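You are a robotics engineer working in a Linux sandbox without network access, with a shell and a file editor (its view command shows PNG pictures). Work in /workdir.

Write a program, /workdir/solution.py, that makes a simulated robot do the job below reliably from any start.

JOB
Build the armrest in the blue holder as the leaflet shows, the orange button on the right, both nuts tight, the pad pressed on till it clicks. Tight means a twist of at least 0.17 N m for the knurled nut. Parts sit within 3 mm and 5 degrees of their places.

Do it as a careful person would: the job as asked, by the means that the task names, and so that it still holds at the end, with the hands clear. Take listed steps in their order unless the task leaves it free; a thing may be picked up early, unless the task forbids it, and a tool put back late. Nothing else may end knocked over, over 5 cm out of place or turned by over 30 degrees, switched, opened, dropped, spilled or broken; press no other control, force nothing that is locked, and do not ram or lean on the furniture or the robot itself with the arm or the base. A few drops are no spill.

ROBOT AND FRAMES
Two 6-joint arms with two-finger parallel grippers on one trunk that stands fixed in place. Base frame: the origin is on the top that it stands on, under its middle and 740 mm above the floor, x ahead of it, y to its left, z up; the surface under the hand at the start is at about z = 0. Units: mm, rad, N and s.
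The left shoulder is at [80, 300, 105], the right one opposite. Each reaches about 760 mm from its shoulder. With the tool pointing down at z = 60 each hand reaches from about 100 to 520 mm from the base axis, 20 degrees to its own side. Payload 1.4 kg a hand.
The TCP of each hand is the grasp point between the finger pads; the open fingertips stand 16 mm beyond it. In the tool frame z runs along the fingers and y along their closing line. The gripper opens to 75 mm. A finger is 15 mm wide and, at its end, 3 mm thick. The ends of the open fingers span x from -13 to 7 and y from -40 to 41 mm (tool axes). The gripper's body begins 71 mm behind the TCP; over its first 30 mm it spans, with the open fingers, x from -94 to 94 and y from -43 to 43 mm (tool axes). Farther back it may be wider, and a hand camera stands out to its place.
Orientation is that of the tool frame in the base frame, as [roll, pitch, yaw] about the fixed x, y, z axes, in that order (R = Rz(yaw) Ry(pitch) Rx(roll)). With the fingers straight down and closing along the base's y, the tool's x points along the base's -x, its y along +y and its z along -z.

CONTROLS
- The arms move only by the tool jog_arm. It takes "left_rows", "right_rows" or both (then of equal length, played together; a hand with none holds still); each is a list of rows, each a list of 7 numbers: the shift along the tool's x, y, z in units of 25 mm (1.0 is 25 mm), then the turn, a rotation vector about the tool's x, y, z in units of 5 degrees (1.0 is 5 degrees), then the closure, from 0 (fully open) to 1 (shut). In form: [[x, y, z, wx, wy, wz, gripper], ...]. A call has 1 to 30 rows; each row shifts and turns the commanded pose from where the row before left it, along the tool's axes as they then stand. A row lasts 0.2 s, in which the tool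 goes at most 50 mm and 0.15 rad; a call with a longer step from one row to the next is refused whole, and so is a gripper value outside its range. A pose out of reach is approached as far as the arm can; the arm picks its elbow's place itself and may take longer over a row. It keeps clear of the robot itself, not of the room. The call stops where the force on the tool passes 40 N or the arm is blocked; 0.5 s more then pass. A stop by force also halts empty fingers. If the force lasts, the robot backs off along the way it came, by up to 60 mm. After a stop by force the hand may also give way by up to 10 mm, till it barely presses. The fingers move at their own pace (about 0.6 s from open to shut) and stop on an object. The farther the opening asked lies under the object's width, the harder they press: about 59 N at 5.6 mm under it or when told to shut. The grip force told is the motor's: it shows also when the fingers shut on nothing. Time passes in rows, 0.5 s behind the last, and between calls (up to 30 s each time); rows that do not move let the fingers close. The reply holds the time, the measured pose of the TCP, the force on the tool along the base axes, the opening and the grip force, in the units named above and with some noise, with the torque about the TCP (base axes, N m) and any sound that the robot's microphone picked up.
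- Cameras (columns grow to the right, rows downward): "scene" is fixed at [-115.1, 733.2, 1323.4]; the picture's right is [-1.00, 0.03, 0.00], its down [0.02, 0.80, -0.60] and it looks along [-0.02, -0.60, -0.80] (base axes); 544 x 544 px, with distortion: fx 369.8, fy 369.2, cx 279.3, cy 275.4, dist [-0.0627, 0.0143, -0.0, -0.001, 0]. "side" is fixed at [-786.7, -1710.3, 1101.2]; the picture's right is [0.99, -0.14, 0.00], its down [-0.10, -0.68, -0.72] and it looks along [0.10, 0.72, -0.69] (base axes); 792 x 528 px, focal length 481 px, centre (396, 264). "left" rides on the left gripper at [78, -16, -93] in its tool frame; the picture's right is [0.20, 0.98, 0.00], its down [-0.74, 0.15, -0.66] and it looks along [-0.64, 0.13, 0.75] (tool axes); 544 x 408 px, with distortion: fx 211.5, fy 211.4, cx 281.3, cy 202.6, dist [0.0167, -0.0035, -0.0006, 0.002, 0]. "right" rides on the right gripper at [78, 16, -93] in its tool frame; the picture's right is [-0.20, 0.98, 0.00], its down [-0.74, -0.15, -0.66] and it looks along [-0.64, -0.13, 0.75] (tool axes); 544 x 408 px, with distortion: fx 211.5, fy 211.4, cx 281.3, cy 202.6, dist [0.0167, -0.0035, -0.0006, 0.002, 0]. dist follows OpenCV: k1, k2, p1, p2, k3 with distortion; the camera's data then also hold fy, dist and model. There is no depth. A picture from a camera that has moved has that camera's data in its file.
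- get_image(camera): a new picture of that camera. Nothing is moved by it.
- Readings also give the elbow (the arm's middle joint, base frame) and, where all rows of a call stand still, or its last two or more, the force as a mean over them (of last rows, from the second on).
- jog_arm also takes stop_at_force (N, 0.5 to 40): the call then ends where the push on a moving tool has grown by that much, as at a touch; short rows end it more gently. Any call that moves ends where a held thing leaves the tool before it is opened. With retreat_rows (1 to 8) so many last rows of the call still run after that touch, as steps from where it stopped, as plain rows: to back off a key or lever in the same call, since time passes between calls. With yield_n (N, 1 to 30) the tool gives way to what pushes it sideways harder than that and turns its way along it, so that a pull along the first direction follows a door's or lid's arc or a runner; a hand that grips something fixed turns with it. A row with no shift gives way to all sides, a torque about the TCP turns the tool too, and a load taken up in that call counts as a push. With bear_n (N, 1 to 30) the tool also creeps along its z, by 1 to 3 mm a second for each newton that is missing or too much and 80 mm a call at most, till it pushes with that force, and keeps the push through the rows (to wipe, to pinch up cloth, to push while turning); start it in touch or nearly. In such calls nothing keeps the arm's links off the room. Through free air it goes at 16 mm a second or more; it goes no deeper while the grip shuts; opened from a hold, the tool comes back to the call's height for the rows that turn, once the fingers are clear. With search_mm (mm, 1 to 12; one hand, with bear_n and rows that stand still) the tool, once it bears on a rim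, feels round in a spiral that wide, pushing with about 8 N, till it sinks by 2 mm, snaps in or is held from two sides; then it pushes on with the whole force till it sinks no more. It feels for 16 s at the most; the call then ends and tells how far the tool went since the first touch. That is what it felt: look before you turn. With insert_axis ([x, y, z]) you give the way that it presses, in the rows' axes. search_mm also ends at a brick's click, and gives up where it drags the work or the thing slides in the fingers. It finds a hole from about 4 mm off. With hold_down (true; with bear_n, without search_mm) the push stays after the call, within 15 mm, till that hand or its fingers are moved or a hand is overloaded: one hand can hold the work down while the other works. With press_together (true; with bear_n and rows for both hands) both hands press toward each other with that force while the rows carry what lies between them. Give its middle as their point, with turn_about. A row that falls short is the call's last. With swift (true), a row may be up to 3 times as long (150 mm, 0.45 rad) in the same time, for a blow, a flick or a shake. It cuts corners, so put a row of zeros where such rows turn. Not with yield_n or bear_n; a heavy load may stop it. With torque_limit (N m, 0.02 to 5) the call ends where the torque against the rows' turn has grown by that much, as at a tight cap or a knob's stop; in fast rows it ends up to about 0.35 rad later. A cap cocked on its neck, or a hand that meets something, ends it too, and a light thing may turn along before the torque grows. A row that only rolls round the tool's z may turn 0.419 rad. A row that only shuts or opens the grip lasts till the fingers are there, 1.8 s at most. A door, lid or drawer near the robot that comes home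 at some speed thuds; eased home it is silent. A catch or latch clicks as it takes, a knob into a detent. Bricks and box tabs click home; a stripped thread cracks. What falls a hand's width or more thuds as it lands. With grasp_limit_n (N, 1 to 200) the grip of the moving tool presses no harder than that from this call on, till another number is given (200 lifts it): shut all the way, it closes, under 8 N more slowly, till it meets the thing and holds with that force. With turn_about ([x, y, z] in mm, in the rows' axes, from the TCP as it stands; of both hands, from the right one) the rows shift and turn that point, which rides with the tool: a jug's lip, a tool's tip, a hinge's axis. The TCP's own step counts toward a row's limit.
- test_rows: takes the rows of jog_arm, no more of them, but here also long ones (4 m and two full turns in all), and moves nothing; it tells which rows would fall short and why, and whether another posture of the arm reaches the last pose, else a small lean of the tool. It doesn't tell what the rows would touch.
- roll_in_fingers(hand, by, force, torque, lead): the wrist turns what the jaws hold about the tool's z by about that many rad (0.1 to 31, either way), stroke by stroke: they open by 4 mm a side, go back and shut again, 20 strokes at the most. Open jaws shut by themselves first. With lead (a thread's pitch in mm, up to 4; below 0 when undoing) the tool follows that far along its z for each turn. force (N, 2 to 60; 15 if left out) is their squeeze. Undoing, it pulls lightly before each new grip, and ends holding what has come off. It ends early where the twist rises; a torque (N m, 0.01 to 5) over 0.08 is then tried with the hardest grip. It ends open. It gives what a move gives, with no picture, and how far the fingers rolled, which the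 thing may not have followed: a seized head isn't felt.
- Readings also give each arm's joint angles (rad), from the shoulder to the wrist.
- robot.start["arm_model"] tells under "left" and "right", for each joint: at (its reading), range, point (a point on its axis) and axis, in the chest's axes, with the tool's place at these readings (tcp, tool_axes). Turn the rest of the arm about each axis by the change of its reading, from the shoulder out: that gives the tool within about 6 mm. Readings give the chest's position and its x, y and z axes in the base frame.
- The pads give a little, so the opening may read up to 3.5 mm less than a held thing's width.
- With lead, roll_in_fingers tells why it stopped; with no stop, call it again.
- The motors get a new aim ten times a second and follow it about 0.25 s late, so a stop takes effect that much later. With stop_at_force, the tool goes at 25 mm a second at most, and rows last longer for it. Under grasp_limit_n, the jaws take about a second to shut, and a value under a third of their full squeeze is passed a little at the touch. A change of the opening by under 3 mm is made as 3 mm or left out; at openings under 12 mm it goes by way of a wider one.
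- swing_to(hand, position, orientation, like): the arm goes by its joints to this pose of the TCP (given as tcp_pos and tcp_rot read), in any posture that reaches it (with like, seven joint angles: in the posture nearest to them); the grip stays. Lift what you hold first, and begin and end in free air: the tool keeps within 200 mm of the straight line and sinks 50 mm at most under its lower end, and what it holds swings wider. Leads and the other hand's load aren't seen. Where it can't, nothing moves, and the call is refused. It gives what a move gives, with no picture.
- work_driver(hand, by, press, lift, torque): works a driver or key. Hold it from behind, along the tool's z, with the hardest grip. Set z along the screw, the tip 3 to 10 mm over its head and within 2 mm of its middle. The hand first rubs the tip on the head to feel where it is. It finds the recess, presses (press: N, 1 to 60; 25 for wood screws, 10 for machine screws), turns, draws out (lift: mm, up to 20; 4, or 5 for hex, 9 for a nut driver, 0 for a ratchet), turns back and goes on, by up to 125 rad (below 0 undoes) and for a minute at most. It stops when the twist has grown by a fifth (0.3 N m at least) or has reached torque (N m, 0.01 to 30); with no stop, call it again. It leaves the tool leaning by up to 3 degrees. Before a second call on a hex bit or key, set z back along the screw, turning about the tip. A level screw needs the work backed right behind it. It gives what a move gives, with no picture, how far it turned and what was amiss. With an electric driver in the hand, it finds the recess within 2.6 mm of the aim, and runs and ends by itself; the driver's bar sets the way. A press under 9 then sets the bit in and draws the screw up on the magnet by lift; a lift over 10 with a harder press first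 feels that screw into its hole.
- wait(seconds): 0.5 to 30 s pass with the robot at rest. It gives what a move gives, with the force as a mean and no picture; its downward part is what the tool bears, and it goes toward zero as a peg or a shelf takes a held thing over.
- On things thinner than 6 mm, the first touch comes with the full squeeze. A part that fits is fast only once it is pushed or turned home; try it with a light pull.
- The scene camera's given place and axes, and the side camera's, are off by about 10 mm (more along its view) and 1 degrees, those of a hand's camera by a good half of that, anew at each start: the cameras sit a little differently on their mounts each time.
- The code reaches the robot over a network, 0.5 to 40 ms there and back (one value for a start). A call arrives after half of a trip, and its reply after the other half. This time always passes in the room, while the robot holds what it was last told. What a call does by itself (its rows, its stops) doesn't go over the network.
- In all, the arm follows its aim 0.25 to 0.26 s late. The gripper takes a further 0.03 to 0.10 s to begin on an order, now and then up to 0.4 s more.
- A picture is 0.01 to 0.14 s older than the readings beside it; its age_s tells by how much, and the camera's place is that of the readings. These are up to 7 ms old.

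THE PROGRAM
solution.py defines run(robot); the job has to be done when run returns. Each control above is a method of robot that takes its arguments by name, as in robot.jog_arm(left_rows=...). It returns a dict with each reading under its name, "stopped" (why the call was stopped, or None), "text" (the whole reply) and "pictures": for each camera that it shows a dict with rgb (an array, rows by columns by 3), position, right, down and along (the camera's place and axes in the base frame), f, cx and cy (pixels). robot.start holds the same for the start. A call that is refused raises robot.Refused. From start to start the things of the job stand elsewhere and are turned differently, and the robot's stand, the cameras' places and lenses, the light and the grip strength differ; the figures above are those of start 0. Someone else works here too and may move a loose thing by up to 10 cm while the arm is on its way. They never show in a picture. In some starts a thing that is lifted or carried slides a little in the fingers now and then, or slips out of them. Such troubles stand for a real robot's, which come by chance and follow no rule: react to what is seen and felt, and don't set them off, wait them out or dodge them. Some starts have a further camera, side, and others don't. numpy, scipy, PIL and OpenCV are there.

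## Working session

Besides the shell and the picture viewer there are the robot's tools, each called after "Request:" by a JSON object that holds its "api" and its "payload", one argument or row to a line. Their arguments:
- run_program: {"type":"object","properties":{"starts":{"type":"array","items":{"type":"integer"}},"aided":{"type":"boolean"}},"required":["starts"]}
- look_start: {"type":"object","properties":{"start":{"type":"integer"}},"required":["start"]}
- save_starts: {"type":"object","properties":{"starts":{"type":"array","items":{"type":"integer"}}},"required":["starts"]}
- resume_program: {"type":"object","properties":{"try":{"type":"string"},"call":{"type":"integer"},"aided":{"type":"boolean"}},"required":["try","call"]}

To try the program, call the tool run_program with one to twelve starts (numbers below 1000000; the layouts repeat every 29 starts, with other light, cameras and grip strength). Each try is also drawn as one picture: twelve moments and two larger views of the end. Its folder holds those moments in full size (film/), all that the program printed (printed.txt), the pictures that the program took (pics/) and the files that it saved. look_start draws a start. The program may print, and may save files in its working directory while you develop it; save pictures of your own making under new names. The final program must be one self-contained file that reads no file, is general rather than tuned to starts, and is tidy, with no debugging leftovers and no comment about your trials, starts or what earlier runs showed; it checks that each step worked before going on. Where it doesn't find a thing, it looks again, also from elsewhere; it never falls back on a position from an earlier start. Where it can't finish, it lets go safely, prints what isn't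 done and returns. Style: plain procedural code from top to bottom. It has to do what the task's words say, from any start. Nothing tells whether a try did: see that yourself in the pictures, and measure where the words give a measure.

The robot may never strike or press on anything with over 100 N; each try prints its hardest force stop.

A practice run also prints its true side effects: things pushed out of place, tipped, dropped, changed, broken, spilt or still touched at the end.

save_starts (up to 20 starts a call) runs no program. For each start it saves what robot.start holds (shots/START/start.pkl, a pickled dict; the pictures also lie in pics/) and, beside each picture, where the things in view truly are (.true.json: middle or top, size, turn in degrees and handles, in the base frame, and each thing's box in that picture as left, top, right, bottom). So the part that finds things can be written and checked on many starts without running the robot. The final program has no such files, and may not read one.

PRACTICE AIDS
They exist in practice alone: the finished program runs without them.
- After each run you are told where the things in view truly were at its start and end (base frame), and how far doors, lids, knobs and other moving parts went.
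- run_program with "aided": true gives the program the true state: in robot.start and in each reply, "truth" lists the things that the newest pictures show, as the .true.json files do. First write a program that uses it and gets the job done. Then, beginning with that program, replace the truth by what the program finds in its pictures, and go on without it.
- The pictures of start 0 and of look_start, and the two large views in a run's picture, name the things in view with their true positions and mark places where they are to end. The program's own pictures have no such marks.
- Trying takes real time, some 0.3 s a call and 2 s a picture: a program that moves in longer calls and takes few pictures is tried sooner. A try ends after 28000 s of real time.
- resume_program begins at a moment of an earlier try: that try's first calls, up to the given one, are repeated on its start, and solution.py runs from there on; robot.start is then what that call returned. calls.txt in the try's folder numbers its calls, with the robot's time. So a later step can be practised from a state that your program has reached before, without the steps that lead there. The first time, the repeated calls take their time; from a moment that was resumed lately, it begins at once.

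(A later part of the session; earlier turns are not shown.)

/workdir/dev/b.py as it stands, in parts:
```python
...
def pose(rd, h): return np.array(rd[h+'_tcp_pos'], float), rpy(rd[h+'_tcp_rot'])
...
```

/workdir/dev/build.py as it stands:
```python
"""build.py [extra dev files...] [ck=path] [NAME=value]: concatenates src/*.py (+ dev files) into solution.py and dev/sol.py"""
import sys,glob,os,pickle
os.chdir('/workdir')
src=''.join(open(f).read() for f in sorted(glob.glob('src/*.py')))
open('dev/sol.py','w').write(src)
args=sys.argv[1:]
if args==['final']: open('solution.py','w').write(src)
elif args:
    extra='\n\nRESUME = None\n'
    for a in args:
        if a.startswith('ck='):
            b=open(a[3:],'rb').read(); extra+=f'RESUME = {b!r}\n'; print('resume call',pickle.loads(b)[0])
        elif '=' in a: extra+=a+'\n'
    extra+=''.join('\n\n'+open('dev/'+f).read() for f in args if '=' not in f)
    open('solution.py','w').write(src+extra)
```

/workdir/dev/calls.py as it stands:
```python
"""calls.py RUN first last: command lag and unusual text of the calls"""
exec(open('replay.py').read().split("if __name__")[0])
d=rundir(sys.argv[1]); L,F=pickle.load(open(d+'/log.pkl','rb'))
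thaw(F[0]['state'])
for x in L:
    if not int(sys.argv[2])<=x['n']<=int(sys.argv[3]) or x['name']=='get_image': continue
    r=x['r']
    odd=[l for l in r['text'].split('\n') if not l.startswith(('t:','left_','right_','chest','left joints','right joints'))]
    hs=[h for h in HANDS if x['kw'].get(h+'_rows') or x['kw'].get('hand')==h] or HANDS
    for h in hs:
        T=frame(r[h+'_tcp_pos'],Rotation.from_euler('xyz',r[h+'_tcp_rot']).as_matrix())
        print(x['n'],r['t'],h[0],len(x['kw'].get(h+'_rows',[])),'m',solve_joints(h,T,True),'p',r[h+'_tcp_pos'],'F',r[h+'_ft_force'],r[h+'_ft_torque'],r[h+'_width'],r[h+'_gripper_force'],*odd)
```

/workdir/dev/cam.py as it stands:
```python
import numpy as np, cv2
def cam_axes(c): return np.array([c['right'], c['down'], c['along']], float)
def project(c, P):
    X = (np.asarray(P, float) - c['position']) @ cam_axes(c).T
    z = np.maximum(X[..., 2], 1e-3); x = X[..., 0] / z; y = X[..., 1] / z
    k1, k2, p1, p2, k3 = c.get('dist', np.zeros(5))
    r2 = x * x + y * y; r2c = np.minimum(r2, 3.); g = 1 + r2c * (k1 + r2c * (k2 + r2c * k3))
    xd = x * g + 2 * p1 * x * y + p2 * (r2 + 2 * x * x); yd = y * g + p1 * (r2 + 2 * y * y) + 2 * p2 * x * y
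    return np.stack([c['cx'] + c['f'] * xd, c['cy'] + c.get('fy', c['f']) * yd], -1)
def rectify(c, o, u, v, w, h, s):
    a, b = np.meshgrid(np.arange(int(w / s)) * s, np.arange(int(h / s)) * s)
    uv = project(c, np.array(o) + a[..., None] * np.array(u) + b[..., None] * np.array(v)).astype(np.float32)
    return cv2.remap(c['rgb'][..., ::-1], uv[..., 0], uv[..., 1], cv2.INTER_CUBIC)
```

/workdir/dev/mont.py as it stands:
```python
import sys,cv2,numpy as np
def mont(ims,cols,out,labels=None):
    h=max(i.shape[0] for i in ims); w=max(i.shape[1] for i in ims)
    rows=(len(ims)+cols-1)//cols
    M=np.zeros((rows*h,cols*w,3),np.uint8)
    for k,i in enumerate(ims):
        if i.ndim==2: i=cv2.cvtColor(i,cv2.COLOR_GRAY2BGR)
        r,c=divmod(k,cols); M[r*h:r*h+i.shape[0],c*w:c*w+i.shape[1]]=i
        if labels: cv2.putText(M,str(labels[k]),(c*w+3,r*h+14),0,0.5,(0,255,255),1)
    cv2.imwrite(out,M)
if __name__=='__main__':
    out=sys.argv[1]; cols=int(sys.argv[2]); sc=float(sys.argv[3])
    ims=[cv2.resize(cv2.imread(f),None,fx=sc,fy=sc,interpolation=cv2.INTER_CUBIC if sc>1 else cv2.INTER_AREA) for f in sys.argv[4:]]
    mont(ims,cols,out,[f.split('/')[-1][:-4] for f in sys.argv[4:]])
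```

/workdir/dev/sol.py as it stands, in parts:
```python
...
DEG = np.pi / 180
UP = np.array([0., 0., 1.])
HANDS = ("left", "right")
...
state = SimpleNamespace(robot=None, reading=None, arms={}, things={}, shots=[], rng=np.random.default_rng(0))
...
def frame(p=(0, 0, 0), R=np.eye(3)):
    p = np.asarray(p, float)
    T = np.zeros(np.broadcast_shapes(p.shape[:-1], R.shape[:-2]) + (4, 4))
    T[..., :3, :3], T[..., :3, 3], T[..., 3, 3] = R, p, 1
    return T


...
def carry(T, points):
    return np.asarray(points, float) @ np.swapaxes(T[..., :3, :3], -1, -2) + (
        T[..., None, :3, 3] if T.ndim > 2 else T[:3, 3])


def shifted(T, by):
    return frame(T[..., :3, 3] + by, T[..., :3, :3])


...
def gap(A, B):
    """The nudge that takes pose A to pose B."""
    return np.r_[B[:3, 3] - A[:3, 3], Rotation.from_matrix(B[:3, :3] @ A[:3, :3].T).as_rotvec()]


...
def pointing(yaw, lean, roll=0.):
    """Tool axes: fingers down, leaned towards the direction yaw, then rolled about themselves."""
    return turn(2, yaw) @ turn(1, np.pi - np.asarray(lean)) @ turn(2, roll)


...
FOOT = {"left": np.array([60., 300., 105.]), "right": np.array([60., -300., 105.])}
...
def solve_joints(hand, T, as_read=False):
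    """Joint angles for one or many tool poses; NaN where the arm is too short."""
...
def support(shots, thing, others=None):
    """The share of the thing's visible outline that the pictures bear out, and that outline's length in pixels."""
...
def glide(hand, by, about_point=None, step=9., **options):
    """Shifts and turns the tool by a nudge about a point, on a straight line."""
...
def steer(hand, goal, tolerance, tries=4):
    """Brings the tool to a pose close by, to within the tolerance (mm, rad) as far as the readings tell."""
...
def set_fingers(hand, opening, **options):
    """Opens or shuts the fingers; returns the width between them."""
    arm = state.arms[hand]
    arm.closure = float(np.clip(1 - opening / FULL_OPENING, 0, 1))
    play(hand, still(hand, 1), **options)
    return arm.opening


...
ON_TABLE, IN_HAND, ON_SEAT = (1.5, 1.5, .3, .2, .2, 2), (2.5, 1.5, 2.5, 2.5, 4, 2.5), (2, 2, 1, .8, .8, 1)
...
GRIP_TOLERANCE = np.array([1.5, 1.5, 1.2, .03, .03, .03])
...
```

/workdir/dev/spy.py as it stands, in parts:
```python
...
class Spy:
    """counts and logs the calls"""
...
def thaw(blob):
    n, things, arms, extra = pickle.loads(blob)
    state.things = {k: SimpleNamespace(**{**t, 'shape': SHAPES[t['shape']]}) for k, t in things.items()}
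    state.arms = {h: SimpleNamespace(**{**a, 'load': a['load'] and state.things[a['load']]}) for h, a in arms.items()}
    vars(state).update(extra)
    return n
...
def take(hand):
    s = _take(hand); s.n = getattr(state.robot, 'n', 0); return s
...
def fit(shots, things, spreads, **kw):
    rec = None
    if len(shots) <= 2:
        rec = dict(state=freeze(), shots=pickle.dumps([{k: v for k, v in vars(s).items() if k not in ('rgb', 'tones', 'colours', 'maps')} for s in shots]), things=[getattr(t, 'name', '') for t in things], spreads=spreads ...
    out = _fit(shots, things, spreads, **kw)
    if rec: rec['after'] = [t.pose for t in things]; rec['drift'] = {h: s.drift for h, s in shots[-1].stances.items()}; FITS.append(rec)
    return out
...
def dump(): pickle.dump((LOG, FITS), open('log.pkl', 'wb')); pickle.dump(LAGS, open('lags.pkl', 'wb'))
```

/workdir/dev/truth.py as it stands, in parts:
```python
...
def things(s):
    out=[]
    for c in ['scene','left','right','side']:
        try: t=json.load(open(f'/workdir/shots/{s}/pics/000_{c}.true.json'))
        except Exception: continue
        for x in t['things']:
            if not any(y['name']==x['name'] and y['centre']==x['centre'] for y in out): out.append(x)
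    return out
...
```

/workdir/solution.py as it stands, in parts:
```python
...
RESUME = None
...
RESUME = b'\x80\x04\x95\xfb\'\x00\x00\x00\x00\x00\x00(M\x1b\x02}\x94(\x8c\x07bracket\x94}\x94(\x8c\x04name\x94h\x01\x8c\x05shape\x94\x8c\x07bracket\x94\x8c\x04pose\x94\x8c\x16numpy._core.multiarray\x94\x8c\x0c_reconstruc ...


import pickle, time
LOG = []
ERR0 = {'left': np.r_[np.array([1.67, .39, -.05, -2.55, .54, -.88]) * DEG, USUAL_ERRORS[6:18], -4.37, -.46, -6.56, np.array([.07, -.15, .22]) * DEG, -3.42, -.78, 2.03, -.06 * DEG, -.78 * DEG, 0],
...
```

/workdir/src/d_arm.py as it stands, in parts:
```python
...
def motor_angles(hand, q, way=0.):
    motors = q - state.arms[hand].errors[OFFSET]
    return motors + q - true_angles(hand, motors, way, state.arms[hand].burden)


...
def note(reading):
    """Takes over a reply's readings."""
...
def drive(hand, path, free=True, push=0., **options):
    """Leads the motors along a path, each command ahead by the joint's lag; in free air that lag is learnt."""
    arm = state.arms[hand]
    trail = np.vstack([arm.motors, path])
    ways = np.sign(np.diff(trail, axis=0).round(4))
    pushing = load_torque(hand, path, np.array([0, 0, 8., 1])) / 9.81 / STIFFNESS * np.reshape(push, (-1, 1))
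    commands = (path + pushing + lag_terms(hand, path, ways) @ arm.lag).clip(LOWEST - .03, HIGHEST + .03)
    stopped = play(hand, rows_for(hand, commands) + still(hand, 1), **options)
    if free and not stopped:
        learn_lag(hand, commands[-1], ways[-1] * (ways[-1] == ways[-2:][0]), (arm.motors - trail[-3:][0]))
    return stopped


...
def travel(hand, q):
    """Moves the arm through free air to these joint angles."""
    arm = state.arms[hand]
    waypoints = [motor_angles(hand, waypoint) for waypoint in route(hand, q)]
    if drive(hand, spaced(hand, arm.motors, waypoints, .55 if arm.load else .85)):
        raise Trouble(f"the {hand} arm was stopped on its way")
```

```bash
cd /workdir; cut -c1-200 runs/026_start0/printed.txt | head -70
```

```text
  stroke 0.28 0.15 21.5 [280.54  70.41 229.08] 545
  stroke 0.56 0.1 21.2 [279.77  70.48 228.8 ] 549
  stroke 0.83 0.12 21.8 [279.24  70.52 228.53] 553
  stroke 1.11 0.09 21.5 [278.76  70.56 228.25] 557
  stroke 1.39 0.09 21.2 [278.42  70.59 227.97] 561
  stroke 1.67 0.12 21.5 [278.07  70.62 227.69] 565
  stroke 1.94 0.13 21.5 [278.53  70.58 227.42] 569
  stroke 2.22 0.14 21.2 [278.56  70.58 227.14] 573
  stroke 2.5 0.11 21.5 [278.35  70.59 226.86] 577
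  stroke 2.78 0.13 21.8 [278.24  70.6  226.58] 581
  stroke 3.06 0.13 21.2 [278.15  70.61 226.3 ] 585
  stroke 3.33 0.14 21.5 [277.88  70.63 226.03] 589
  stroke 3.61 0.13 21.8 [278.25  70.6  225.75] 593
  stroke 3.89 0.1 21.5 [278.34  70.59 225.47] 597
  stroke 4.17 0.1 21.2 [277.86  70.63 225.19] 601
  stroke 4.44 0.11 21.8 [277.77  70.64 224.92] 605
  stroke 4.72 0.11 21.5 [277.56  70.66 224.64] 609
  stroke 5.0 0.1 21.2 [277.72  70.64 224.36] 613
  stroke 5.28 0.13 21.5 [277.78  70.64 224.08] 617
  stroke 5.56 0.14 21.5 [277.77  70.64 223.8 ] 621
  stroke 5.83 0.15 21.2 [277.75  70.64 223.53] 625
  stroke 6.11 0.62 21.2 [279.06  70.57 223.25] 629
  stroke 6.15 0.7 21.2 [279.2   71.64 223.25] 633
== checkpoint nuts call 635 t 856.0 cpu 2
move pad right 4.1 58 None [-0.59  0.   -0.81]
  pick pad [  0.95 359.86] [ 424.37 -265.22    0.19]
  pick pad [  0.94 345.76] [ 424.01 -265.43   -0.11]
  width 57.7 [ 0.77  1.32  0.05 -0.    0.    0.  ]
  in hand 0.8923406534989842 [ 0.64 -0.34  1.38 -0.45  0.11  0.11] [0.06 1.24]
== checkpoint pad_held call 645 t 872.2 cpu 2
  guide pad [ -0.5   0.6 -40.5  -0.    0.6   0.2] [[0.95, 0.84], [0.92, 0.0]] 650
== checkpoint pad_over call 650 t 884.2 cpu 3
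  guide pad [ -0.2   0.8 -40.3  -0.    0.6   0.2] [[0.94, 0.85], [0.91, 0.0]] 652
  guide pad [ -0.6   0.5 -28.3   1.   -0.5   0.2] [[0.97, 0.87], [0.91, 0.0]] 655
  guide pad [  1.4  -0.4 -22.3   0.1  -1.3  -0. ] [[0.95, 0.85], [0.6, 0.0]] 658
[4.0, 5.2, 4.9]
  guide pad [  0.4   0.8 -18.8  -0.2  -0.3  -0.3] [[0.96, 0.85], [0.79, 0.0]] 661
[4.7, 3.8, 3.9]
  guide pad [ -0.3   0.4 -17.9  -0.7   0.1   0. ] [[0.98, 0.86], [0.88, 0.0]] 664
[4.2, 0.8, 1.9]
  guide pad [  0.7   0.2 -13.3   0.   -0.4   0.2] [[0.98, 0.86], [0.91, 0.0]] 667
[1.5, -0.1, 3.0]
  guide pad [  0.7  -0.1 -14.3  -0.8   0.5   0.1] [[0.98, 0.85], [0.91, 0.0]] 670
[4.7, 2.0, 5.7]
  guide pad [  0.4  -0.3 -14.3  -0.8   0.4   0.1] [[0.98, 0.85], [0.91, 0.0]] 673
[-1.3, -4.4, -5.8]
  guide pad [  0.5  -0.2 -14.4  -0.8   0.5   0.1] [[0.98, 0.86], [0.91, 0.0]] 676
[-2.5, -4.1, -5.0]
== checkpoint pad_down call 677 t 893.2 cpu 4
  seated [-0.47  0.24 12.72 -0.    0.01 -0.  ] [  0.97 615.13]
== checkpoint pad_loose call 682 t 896.4 cpu 4
```

```bash
cd /workdir/dev; python replay.py 26 650 661 682; python calls.py 26 655 682 | cut -c1-200
```

```text
656 886.2 r 2 m [ 0.85  0.12  1.22  1.25  1.2  -0.59] p [275.9, 2.8, 259.7] F [4.0, 5.2, 4.9] [-0.14, 0.01, -0.08] 57.7 58.8
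659 887.2 r 2 m [ 0.86  0.1   1.27  1.21  1.21 -0.59] p [276.2, 3.2, 256.5] F [4.7, 3.8, 3.9] [-0.05, 0.16, 0.03] 57.7 58.7
662 888.2 r 2 m [ 0.86  0.08  1.29  1.18  1.22 -0.58] p [276.2, 4.1, 255.4] F [4.2, 0.8, 1.9] [0.07, 0.06, 0.09] 57.7 58.8
665 889.2 r 2 m [ 0.86  0.09  1.31  1.18  1.22 -0.58] p [275.6, 4.2, 250.1] F [1.5, -0.1, 3.0] [-0.04, 0.12, 0.07] 57.7 58.8
668 890.2 r 2 m [ 0.86  0.06  1.33  1.15  1.23 -0.58] p [275.2, 4.1, 251.6] F [4.7, 2.0, 5.7] [-0.16, 0.23, -0.02] 57.7 59.0
671 891.2 r 2 m [ 0.86  0.06  1.33  1.15  1.22 -0.58] p [275.3, 4.2, 251.2] F [-1.3, -4.4, -5.8] [0.05, 0.1, 0.02] 57.7 59.3
674 892.2 r 2 m [ 0.87  0.06  1.33  1.15  1.23 -0.58] p [275.2, 4.3, 251.2] F [-2.5, -4.1, -5.0] [0.07, 0.17, 0.08] 57.7 59.2
677 893.2 r 2 m [ 0.87  0.07  1.33  1.15  1.23 -0.58] p [275.1, 4.4, 251.3] F [-1.9, -4.8, -4.7] [0.08, 0.11, 0.08] 57.7 59.0
678 894.1 r 2 m [ 0.86  0.06  1.33  1.15  1.22 -0.58] p [275.0, 4.3, 251.6] F [0.7, -0.6, -0.4] [-0.02, 0.03, 0.07] 57.7 58.8
679 895.0 r 1 m [ 0.86  0.06  1.33  1.15  1.23 -0.58] p [275.4, 3.9, 251.6] F [-0.1, -1.3, -1.0] [-0.02, -0.01, -0.03] 74.8 0.1
680 896.4 r 4 m [ 0.81  0.06  1.19  1.32  1.19 -0.63] p [274.0, -21.1, 284.7] F [-5.1, -0.9, -5.2] [-0.01, -0.1, -0.1] 74.8 0.0
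```

View /workdir/view/a.png

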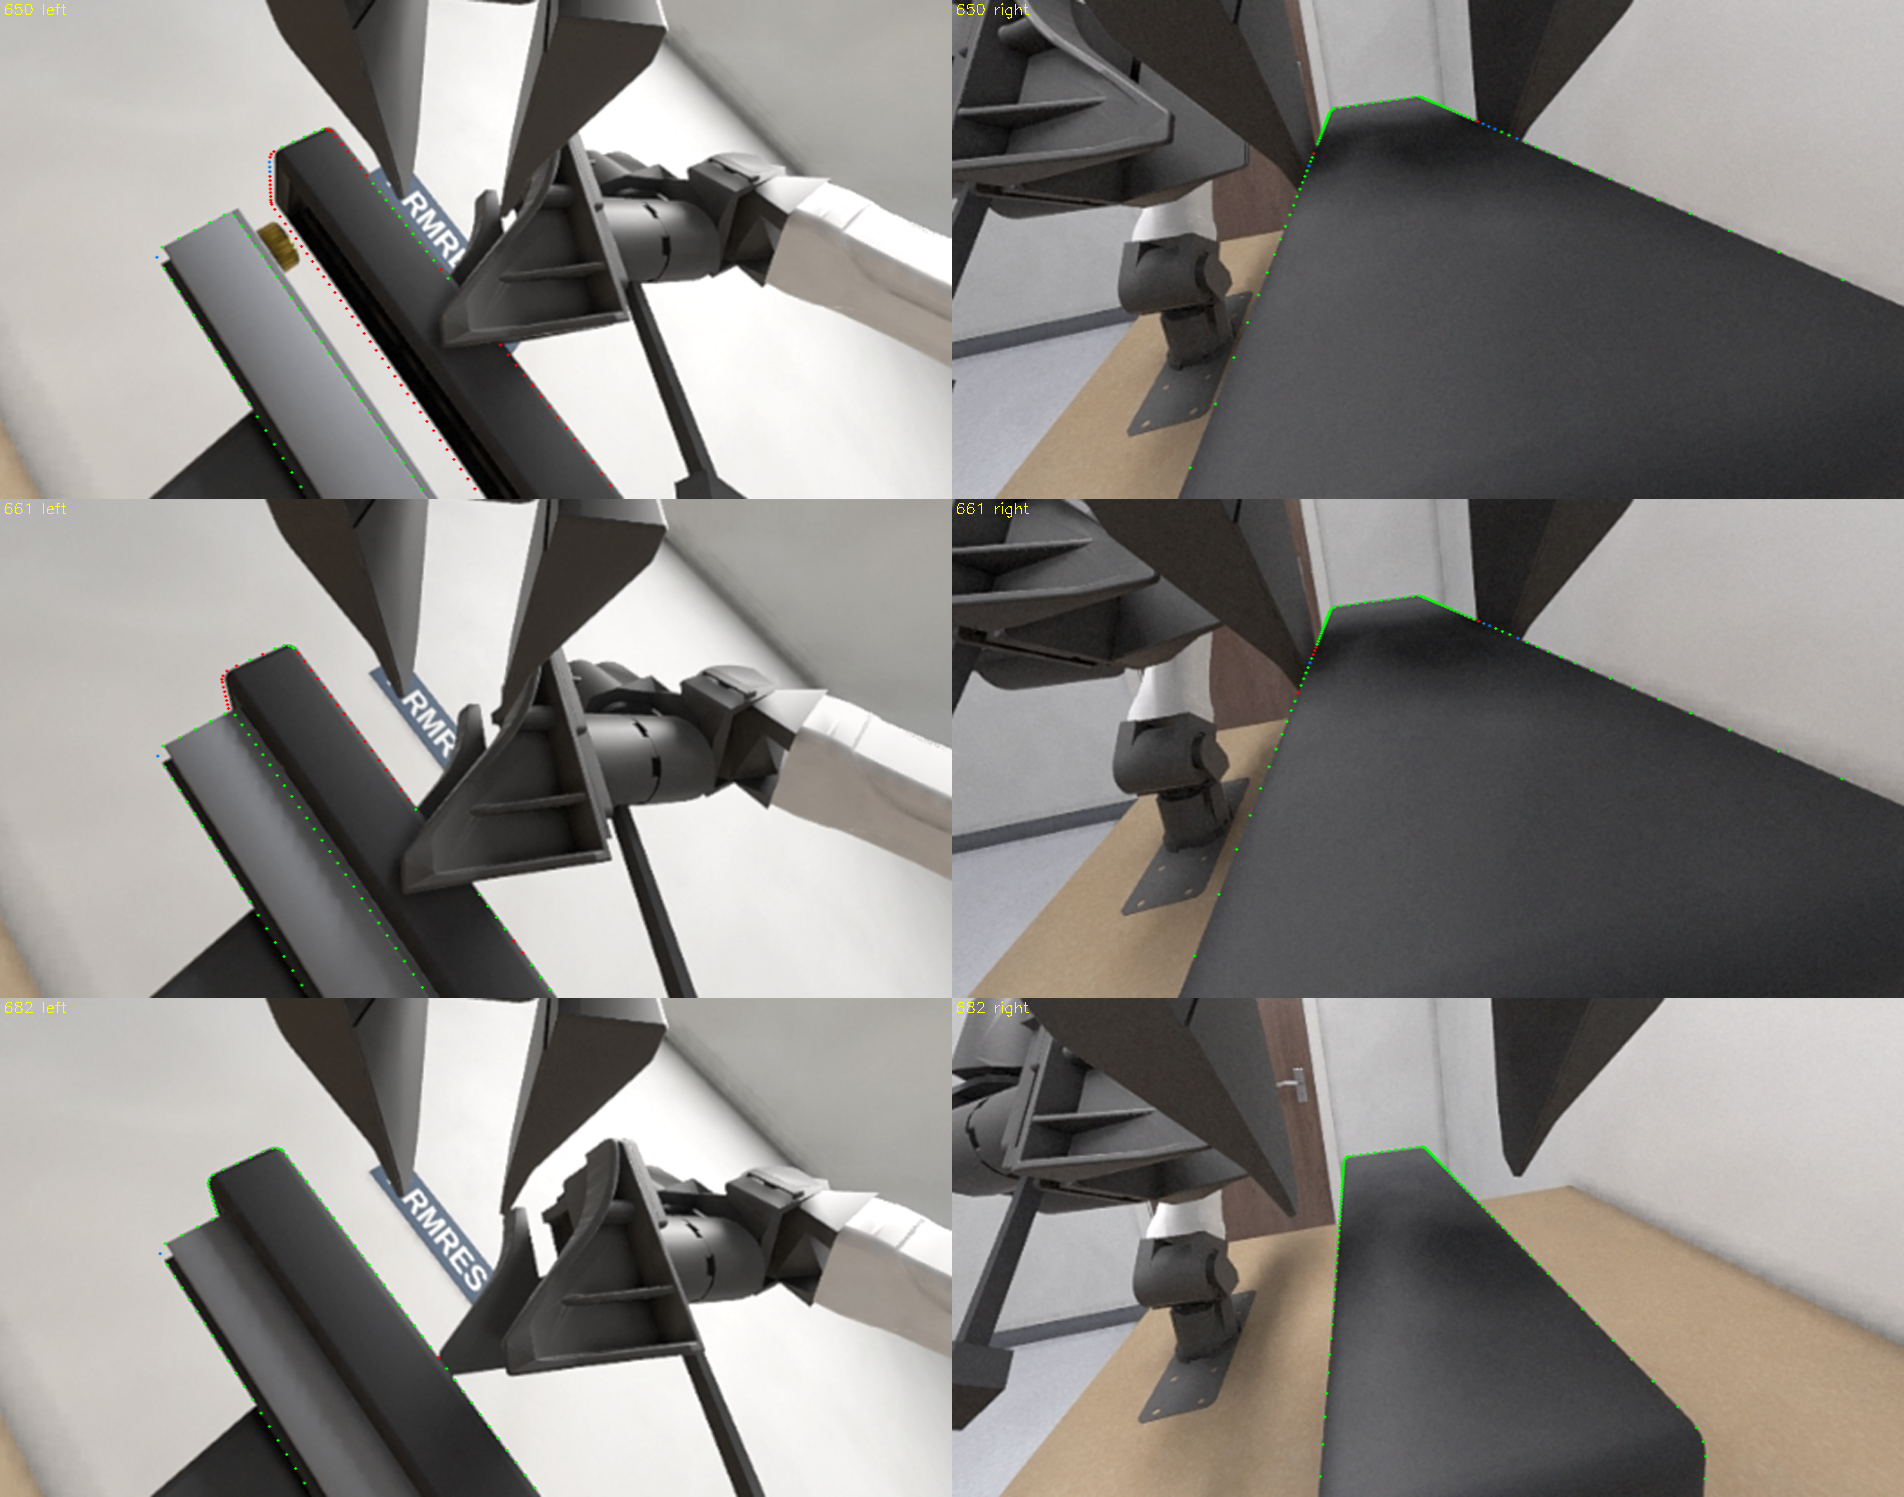

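```bash
cd /workdir; sed -i 's/np.array(\[0, 0, 8., 1\])/np.array([4., 0, 15, 1])/' src/d_arm.py; cat > dev/x_pad.py <<'E'
def run(robot):
    state.robot = Spy(robot)
    state.robot.n = thaw(RESUME); note(robot.start)
    try:
        cover = state.things['cover']; pad = state.things['pad']; hand = 'right'; arm = state.arms[hand]
        top = carry(pad.pose, (0, 0, 31))
        R = pointing(np.arctan2(*(top - FOOT[hand])[1::-1]), 32 * DEG)
        T = frame(top - R @ (5, 0, 15.6), R)
        set_fingers(hand, 8)
        travel(hand, solve_joints(hand, shifted(T, UP * 12)))
        steer(hand, shifted(T, UP * 3), GRIP_TOLERANCE)
        m = motor_angles(hand, solve_joints(hand, np.array([shifted(T, UP * z) for z in (0, -2)])))
        drive(hand, m, free=False); last = 0
        for f in (6, 12, 17, 22, 27, 32):
            st = drive(hand, np.repeat(m[-1:], 3, 0), free=False, push=np.linspace(last, f, 4)[1:]); last = f
            shots = [take('left')]
            fit(shots, [pad, cover], [(1, 1, 3, 1, 1, 1), ON_SEAT])
            print(f, st, gap(T, arm.pose) / (1, 1, 1, DEG, DEG, DEG), state.reading['right_ft_force'], gap(cover.pose, pad.pose)[:3], cover.pose[:3, 3], state.reading['text'].split('\n')[-2:])
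            if st: break
        drive(hand, np.repeat(m[-1:], 4, 0), free=False, push=np.linspace(last, 0, 5)[1:])
        glide(hand, np.r_[0, 0, 20, 0, 0, 0.])
        shots = [take(h) for h in HANDS]
        fit(shots, [pad, cover], [(2, 2, 5, 1, 1, 1), ON_SEAT])
        print('  seated', gap(cover.pose, pad.pose), np.array(support(shots, pad)))
    except Exception: traceback.print_exc(file=__import__('sys').stdout)
    finally: dump()
E
python dev/build.py lib.py spy.py x_pad.py ck=runs/026_start0/ck_pad_loose.pkl
```

```text
resume call 682
```

Request:
{"api": "resume_program", "payload": {
  "try": "026_start0",
  "call": 682,
  "aided": true
}}

```text
start 0: the program ran to its end; ended at 915 s after 22 calls; force stops 0; side effects: none; picture: runs/027_start0/film.png
truly, at the start (base frame, mm): arm bracket middle [119.0, 5.0, 83.0], turned 143.0 degrees; guide sleeve middle [244.0, 309.0, 20.0], turned -43.0 degrees; arm column middle [459.0, 91.0, 68.0], turned 111.0 degrees; height button middle [197.0, -182.0, 19.0], turned 134.0 degrees; button spring middle [463.0, -51.0, 6.0], turned -73.0 degrees; head cover middle [330.0, -275.0, 13.0], turned -97.0 degrees; knurled nut middle [79.0, -160.0, 6.0], turned -83.0 degrees; knurled nut middle [168.0, -373.0, 6.0], turned 104.0 degrees; arm pad middle [432.0, -257.0, 16.0], turned -85.0 degrees; column stand middle [366.0, 300.0, 16.0], turned -90.0 degrees; fittings board middle [256.0, -230.0, 6.0], turned -90.0 degrees; leaflet middle [612.0, -284.0, 133.0], turned -92.0 degrees
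truly, at the end (base frame, mm): arm bracket middle [335.0, 0.0, 95.0], turned -91.0 degrees; guide sleeve middle [276.0, 0.0, 80.0], turned -91.0 degrees; arm column middle [276.0, 1.0, 168.0], turned -91.0 degrees; head cover middle [276.0, 1.0, 211.0], turned -91.0 degrees; arm pad middle [276.0, 1.0, 233.0], turned -92.0 degrees; fittings board middle [256.0, -230.0, 6.0], turned -90.0 degrees; column stand middle [366.0, 300.0, 16.0], turned -90.0 degrees
6 None [-0.32 -0.03 -1.79 -0.04  0.   -0.15] [1.4, 1.6, 6.4] [-0.69  0.34 23.25] [277.45  -4.8  196.52] ['chest position: [-0.1, -0.0, 105.0]', 'chest axes: [[1.0, 0.0, 0.0], [0.0, 1.0, 0.0], [0.0, 0.0, 1.0]]']
12 None [-1.28 -1.04 -2.77 -0.34  0.3  -0.12] [0.5, 0.4, 11.3] [-0.75  0.21 23.21] [277.51  -4.93 196.69] ['chest position: [-0.1, -0.0, 105.0]', 'chest axes: [[1.0, 0.0, 0.0001], [0.0, 1.0, 0.0], [-0.0001, 0.0, 1.0]]']
17 None [-2.42 -1.66 -4.09 -0.59  0.7  -0.02] [-1.2, -1.3, 12.7] [-0.79  0.07 23.25] [277.54  -5.03 196.75] ['chest position: [-0.1, -0.0, 105.0]', 'chest axes: [[1.0, 0.0, 0.0001], [0.0, 1.0, 0.0], [-0.0001, 0.0, 1.0]]']
22 None [-3.41 -2.08 -7.16 -1.01  1.18  0.13] [-1.1, -0.2, 17.5] [-0.83 -0.07 23.2 ] [277.56  -5.08 196.75] ['chest position: [-0.1, -0.0, 105.0]', 'chest axes: [[1.0, 0.0, 0.0002], [0.0, 1.0, 0.0], [-0.0002, 0.0, 1.0]]']
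27 None [ -3.61  -1.53 -11.57  -1.7    1.88   0.22] [0.1, 0.6, 21.4] [-0.89 -0.22 22.54] [277.54  -5.02 196.67] ['chest axes: [[1.0, 0.0, 0.0002], [0.0, 1.0, 0.0], [-0.0002, 0.0, 1.0]]', 'heard: snap']
32 None [ -3.4   -1.23 -12.29  -1.8    1.95   0.22] [0.3, -0.4, 26.0] [-0.95 -0.29 22.48] [277.52  -4.99 196.59] ['chest position: [-0.1, -0.0, 105.0]', 'chest axes: [[1.0, 0.0, 0.0002], [0.0, 1.0, 0.0], [-0.0002, 0.0, 1.0]]']
  seated [-1.25 -0.5  21.58 -0.    0.02 -0.  ] [  0.94 706.44]
```

```bash
cd /workdir/dev; cat sfm.py; cat carve2.py; sed -n '/^def run/,$p' ../runs/006_start0/solution.py; cat lay.py
```

```text
import pickle,sys,cv2,numpy as np,itertools
from b import *
from cam import *
import scipy.sparse as sp, scipy.sparse.linalg as spl
np.set_printoptions(precision=2,suppress=True,linewidth=170)
run=sys.argv[1]
L=[x for x in pickle.load(open(f'../runs/{run}/log.pkl','rb')) if x['kind']=='pic']
def K(c): return np.array([[c['f'],0,c['cx']],[0,c['fy'],c['cy']],[0,0,1]])
mask={}
for h in SIDE:
    st=np.array([cv2.cvtColor(x['pic']['rgb'],cv2.COLOR_RGB2GRAY) for x in L if x['c']==h])
    m=(np.percentile(st,75,axis=0)<(np.median(st[:,:100])*.72)).astype(np.uint8)
    m[:120]=0
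    mask[h]=(1-cv2.dilate(m,np.ones((13,13),np.uint8)))*255
cv2.imwrite('../view/mask.png',np.hstack(list(mask.values())))
sift=cv2.SIFT_create(1500,contrastThreshold=.02)
F=[]
for x in L:
    g=cv2.cvtColor(x['pic']['rgb'],cv2.COLOR_RGB2GRAY)
    k,d=sift.detectAndCompute(g,mask[x['c']])
    d=np.sqrt(d/d.sum(1,keepdims=True))
    uv=np.array([q.pt for q in k])-.25
    n=cv2.undistortPoints(uv[:,None],K(x['pic']),x['pic']['dist'])[:,0]
    F.append((n,d))
Rs=np.array([Rot.from_matrix(cam_axes(x['pic']).T).as_matrix() for x in L]); Cs=np.array([x['pic']['position'] for x in L])
bf=cv2.BFMatcher()
par={}
def find(a):
    while par.setdefault(a,a)!=a: a=par[a]
    return a
for i,j in itertools.combinations(range(len(L)),2):
    m=[a for a,b in bf.knnMatch(F[i][1],F[j][1],k=2) if a.distance<.75*b.distance]
    if len(m)<10: continue
    a=np.array([q.queryIdx for q in m]);b=np.array([q.trainIdx for q in m])
    E,inl=cv2.findEssentialMat(F[i][0][a],F[j][0][b],np.eye(3),cv2.RANSAC,.999,1/211.)
    if inl is None or inl.sum()<10: continue
    for p,q in zip(a[inl[:,0]>0],b[inl[:,0]>0]): par[find((i,p))]=find((j,q))
tr={}
for k in list(par): tr.setdefault(find(k),[]).append(k)
obs=[];X=[]
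for t in tr.values():
    if len(t)<3 or len({i for i,_ in t})<len(t): continue
    A=np.zeros((3,3));b=np.zeros(3)
    for i,p in t:
        d=Rs[i]@np.r_[F[i][0][p],1];d/=np.linalg.norm(d);M=np.eye(3)-np.outer(d,d);A+=M;b+=M@Cs[i]
    x=np.linalg.solve(A+1e-9*np.eye(3),b)
    ok=True
    for i,p in t:
        y=Rs[i].T@(x-Cs[i])
        if y[2]<60 or np.linalg.norm(y[:2]/y[2]-F[i][0][p])>.3: ok=False
    if ok:
        obs+=[(i,len(X),*F[i][0][p]) for i,p in t];X.append(x)
obs=np.array(obs);X=np.array(X);ci=obs[:,0].astype(int);pi=obs[:,1].astype(int);uv=obs[:,2:]
print(len(X),len(obs),np.bincount(ci,minlength=len(L)))
def skew(v):
    z=np.zeros(len(v));return np.stack([z,-v[:,2],v[:,1],v[:,2],z,-v[:,0],-v[:,1],v[:,0],z],1).reshape(-1,3,3)
R=Rs.copy();C=Cs.copy();n=len(L)
for it,sg in enumerate([20]*5+[8]*5+[3]*8+[1]*12+[.6]*15):
    Y=np.einsum('nji,nj->ni',R[ci],X[pi]-C[ci]);z=np.maximum(Y[:,2],20)
    r=(Y[:,:2]/z[:,None]-uv)*211
    w=1/np.sqrt(1+(r**2).sum(1)/sg**2)/min(sg,3)*2
    Jp=np.zeros((len(Y),2,3));Jp[:,0,0]=Jp[:,1,1]=211/z;Jp[:,:,2]=-211*Y[:,:2]/z[:,None]**2
    JX=Jp@R[ci].transpose(0,2,1);J=np.concatenate([-JX,JX@skew(X[pi]-C[ci]),JX],2)*w[:,None,None]
    cols=np.concatenate([ci[:,None]*6+np.arange(6),n*6+pi[:,None]*3+np.arange(3)],1)
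    A=sp.csr_matrix((J.ravel(),(np.repeat(np.arange(2*len(Y)),9),np.repeat(cols,2,0).ravel())),(2*len(Y),n*6+3*len(X)))
    pw=np.r_[np.tile([1/30.]*3+[1/.15]*3,n),np.ones(3*len(X))/300]**2
    pr=np.r_[np.c_[C-Cs,Rot.from_matrix(R@Rs.transpose(0,2,1)).as_rotvec()].ravel(),np.zeros(3*len(X))]
    d=-spl.spsolve((A.T@A+sp.diags(pw)).tocsc(),A.T@(r*w[:,None]).ravel()+pw*pr)
    dc=d[:6*n].reshape(-1,6);C+=dc[:,:3];R=Rot.from_rotvec(dc[:,3:]).as_matrix()@R;X+=d[6*n:].reshape(-1,3)
e=np.linalg.norm(r,axis=1);print('med',np.median(e),(e<1).mean())
cnt=np.bincount(ci[e<1],minlength=n)
for i in range(n):
    if cnt[i]>15:
        T=pose(L[i]['rd'],L[i]['c'])[1]
        print(i,L[i]['c'],cnt[i],joints(L[i]['c'],L[i]['rd']),'dC',C[i]-Cs[i],'dR',np.degrees(Rot.from_matrix(R[i]@Rs[i].T).as_rotvec()),'tool',np.degrees(T.T@Rot.from_matrix(R[i]@Rs[i].T).as_rotvec()))
pickle.dump(dict(R=R,C=C,X=X,ci=ci[e<1],pi=pi[e<1],uv=uv[e<1],cnt=cnt),open(f'sfm_{run}.pkl','wb'))
import pickle
from cam import *
from b import *
from mont import mont
V=pickle.load(open('carve.pkl','rb'))
xs=np.arange(-110,115,1.5);ys=np.arange(-90,90,1.5);zs=np.arange(-230,30,1.5)
G=np.stack(np.meshgrid(xs,ys,zs,indexing='ij'),-1).reshape(-1,3)
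idx=np.arange(len(G));bad=np.zeros(len(G),int)
for c,p,R in V:
    g=cv2.cvtColor(c['rgb'],cv2.COLOR_RGB2GRAY); m=(g>150)
    u=project(c,p+G[idx]@R.T).round().astype(int);ok=(u[:,0]>=0)&(u[:,0]<544)&(u[:,1]>=0)&(u[:,1]<408)
    bad[idx[ok]]+=m[u[ok,1],u[ok,0]]
    idx=idx[bad[idx]<2]
x=[x for x in pickle.load(open('../runs/007_start0/log.pkl','rb')) if x['kind']=='pic'][7]
c=dict(x['pic']);p,R=pose(x['rd'],'right');c['position']=c['position']+R@[-2.5,-2.5,1.5]
g=cv2.cvtColor(c['rgb'],cv2.COLOR_RGB2GRAY);m=g>125;m[340:]=0
u=project(c,p+G[idx]@R.T).round().astype(int);ok=(u[:,0]>=0)&(u[:,0]<544)&(u[:,1]>=0)&(u[:,1]<408)
rem=np.zeros(len(idx),bool);rem[ok]=cv2.morphologyEx(m.astype(np.uint8),cv2.MORPH_OPEN,np.ones((3,3)))[u[ok,1],u[ok,0]]>0
rem&=(G[idx,2]>-45)
P=G[idx[~rem]]
def view(a,b,d,flip=1):
    s=3;im=np.full((800,760,3),255,np.uint8)
    o={0:115,1:115,2:230}
    for q in P[np.argsort(P[:,d]*flip)]:
        v=int(np.clip(128+q[d]*flip*1.2+(100 if d==2 else 0),0,230));x,y=int((q[a]+o[a])*s),int((q[b]+o[b])*s);im[y-2:y+3,x-2:x+3]=v
    for k in range(-240,140,20):
        cv2.line(im,((k+o[a])*s,0),((k+o[a])*s,800),(0,0,255) if k==0 else (255,160,100),1);cv2.putText(im,str(k),((k+o[a])*s,12),0,.4,(0,0,0))
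        cv2.line(im,(0,(k+o[b])*s),(760,(k+o[b])*s),(0,0,255) if k==0 else (255,160,100),1);cv2.putText(im,str(k),(0,(k+o[b])*s),0,.4,(0,0,0))
    return im
mont([view(0,2,1),view(1,2,0,-1)],2,'../view/a.png')
for z in np.arange(22,-110,-6):
    Q=P[abs(P[:,2]-z)<.8];Q=Q[Q[:,0]<45]
    print(z,[(A[:,0].min(),A[:,0].max(),A[:,1].min(),A[:,1].max()) if len(A) else None for A in (Q[Q[:,1]<0],Q[Q[:,1]>0])].__repr__().replace('np.float64',''))
def run(robot):
    init(robot)
    rng=np.random.default_rng(1)
    go('right', [380, -293, 210], down(0,30))
    go('left', [380, 293, 210], down(0,30))
    for h in ('right','left'):
        s=SIDE[h]; o='left' if h=='right' else 'right'
        gj(o,[0,-0.5,1.3,1.3,1.57,0]); gj(o,[-1.2,-0.5,1.3,1.3,1.57,0])
        gj(h,[0,-0.3,1.4,1.4,1.57,0])
        for az in (-.5,-.2,.1,.4,.7,1.0,1.25):
            k=0
            while k<5:
                q=np.array([az+rng.uniform(-.15,.15),rng.uniform(-.9,.7),rng.uniform(1,2.3),rng.uniform(.7,1.5),1.57+rng.uniform(-.5,.5),rng.uniform(-1.2,1.2)])
                p,R=fk(h,q)
                if not(205<p[2]<300 and R[2,2]<-.7 and p[0]<440 and np.hypot(p[0],p[1])>170): continue
                k+=1
                gj(h,q,hold=3); snap(h)
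        gj(h,[.5,-0.3,1.3,1.3,1.57,0])
    dump()
import pickle,numpy as np
from cam import *
from truth import things
from mont import mont
ims=[]
for s in range(29):
    d=pickle.load(open(f'../shots/{s}/start.pkl','rb'))
    sc=2.2
    im=rectify(d['pictures']['scene'],[750,650,8],[0,-1,0],[-1,0,0],1300,850,sc)
    px=lambda p:(int((650-p[1])/sc),int((750-p[0])/sc))
    T=things(s)+[t for t in things(s+29) if s+29<40 and not any(t['centre']==u['centre'] for u in things(s))]
    for t in T:
        a=np.radians(t['yaw']);R=np.array([[np.cos(a),-np.sin(a)],[np.sin(a),np.cos(a)]])
        sz=np.array(t['size'][:2])/2
        if t['name']=='arm column' and t['tilt']>45: sz[1]=67
        P=np.array([px(np.array(t['centre'][:2])+R@(sz*k)) for k in ([1,1],[1,-1],[-1,-1],[-1,1])])
        col={'arm bracket':(255,255,255),'guide sleeve':(0,255,255),'arm column':(255,0,255),'height button':(0,128,255),'button spring':(0,255,0),'knurled nut':(0,0,255)}.get(t['name'],(255,200,100))
        cv2.polylines(im,[P],True,col,1)
        if t['tilt']: cv2.putText(im,str(t['tilt']),px(t['centre']),0,.4,col,1)
    for y in (300,-300): cv2.circle(im,px((60,y)),4,(0,255,0),-1)
    ims.append(im)
mont(ims[:15],3,'../view/a.png',list(range(15)))
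mont(ims[15:],3,'../view/b.png',list(range(15,29)))
for n in ('arm bracket','guide sleeve','arm column','height button','button spring','head cover','knurled nut','arm pad'):
    print(n,[(s,*map(int,t['centre']),t['tilt']) for s in range(40) for t in things(s) if t['name']==n and (t['tilt'] or t['foot_top_z'][0]>0.5 or n=='button spring')])
```

```bash
cd /workdir; ls runs/006_start29/pics/*.png | wc -l; python dev/mont.py view/a.png 5 0.62 $(ls runs/006_start29/pics/*_left.png runs/006_start29/pics/*_right.png | head -30)
```

```text
74
```

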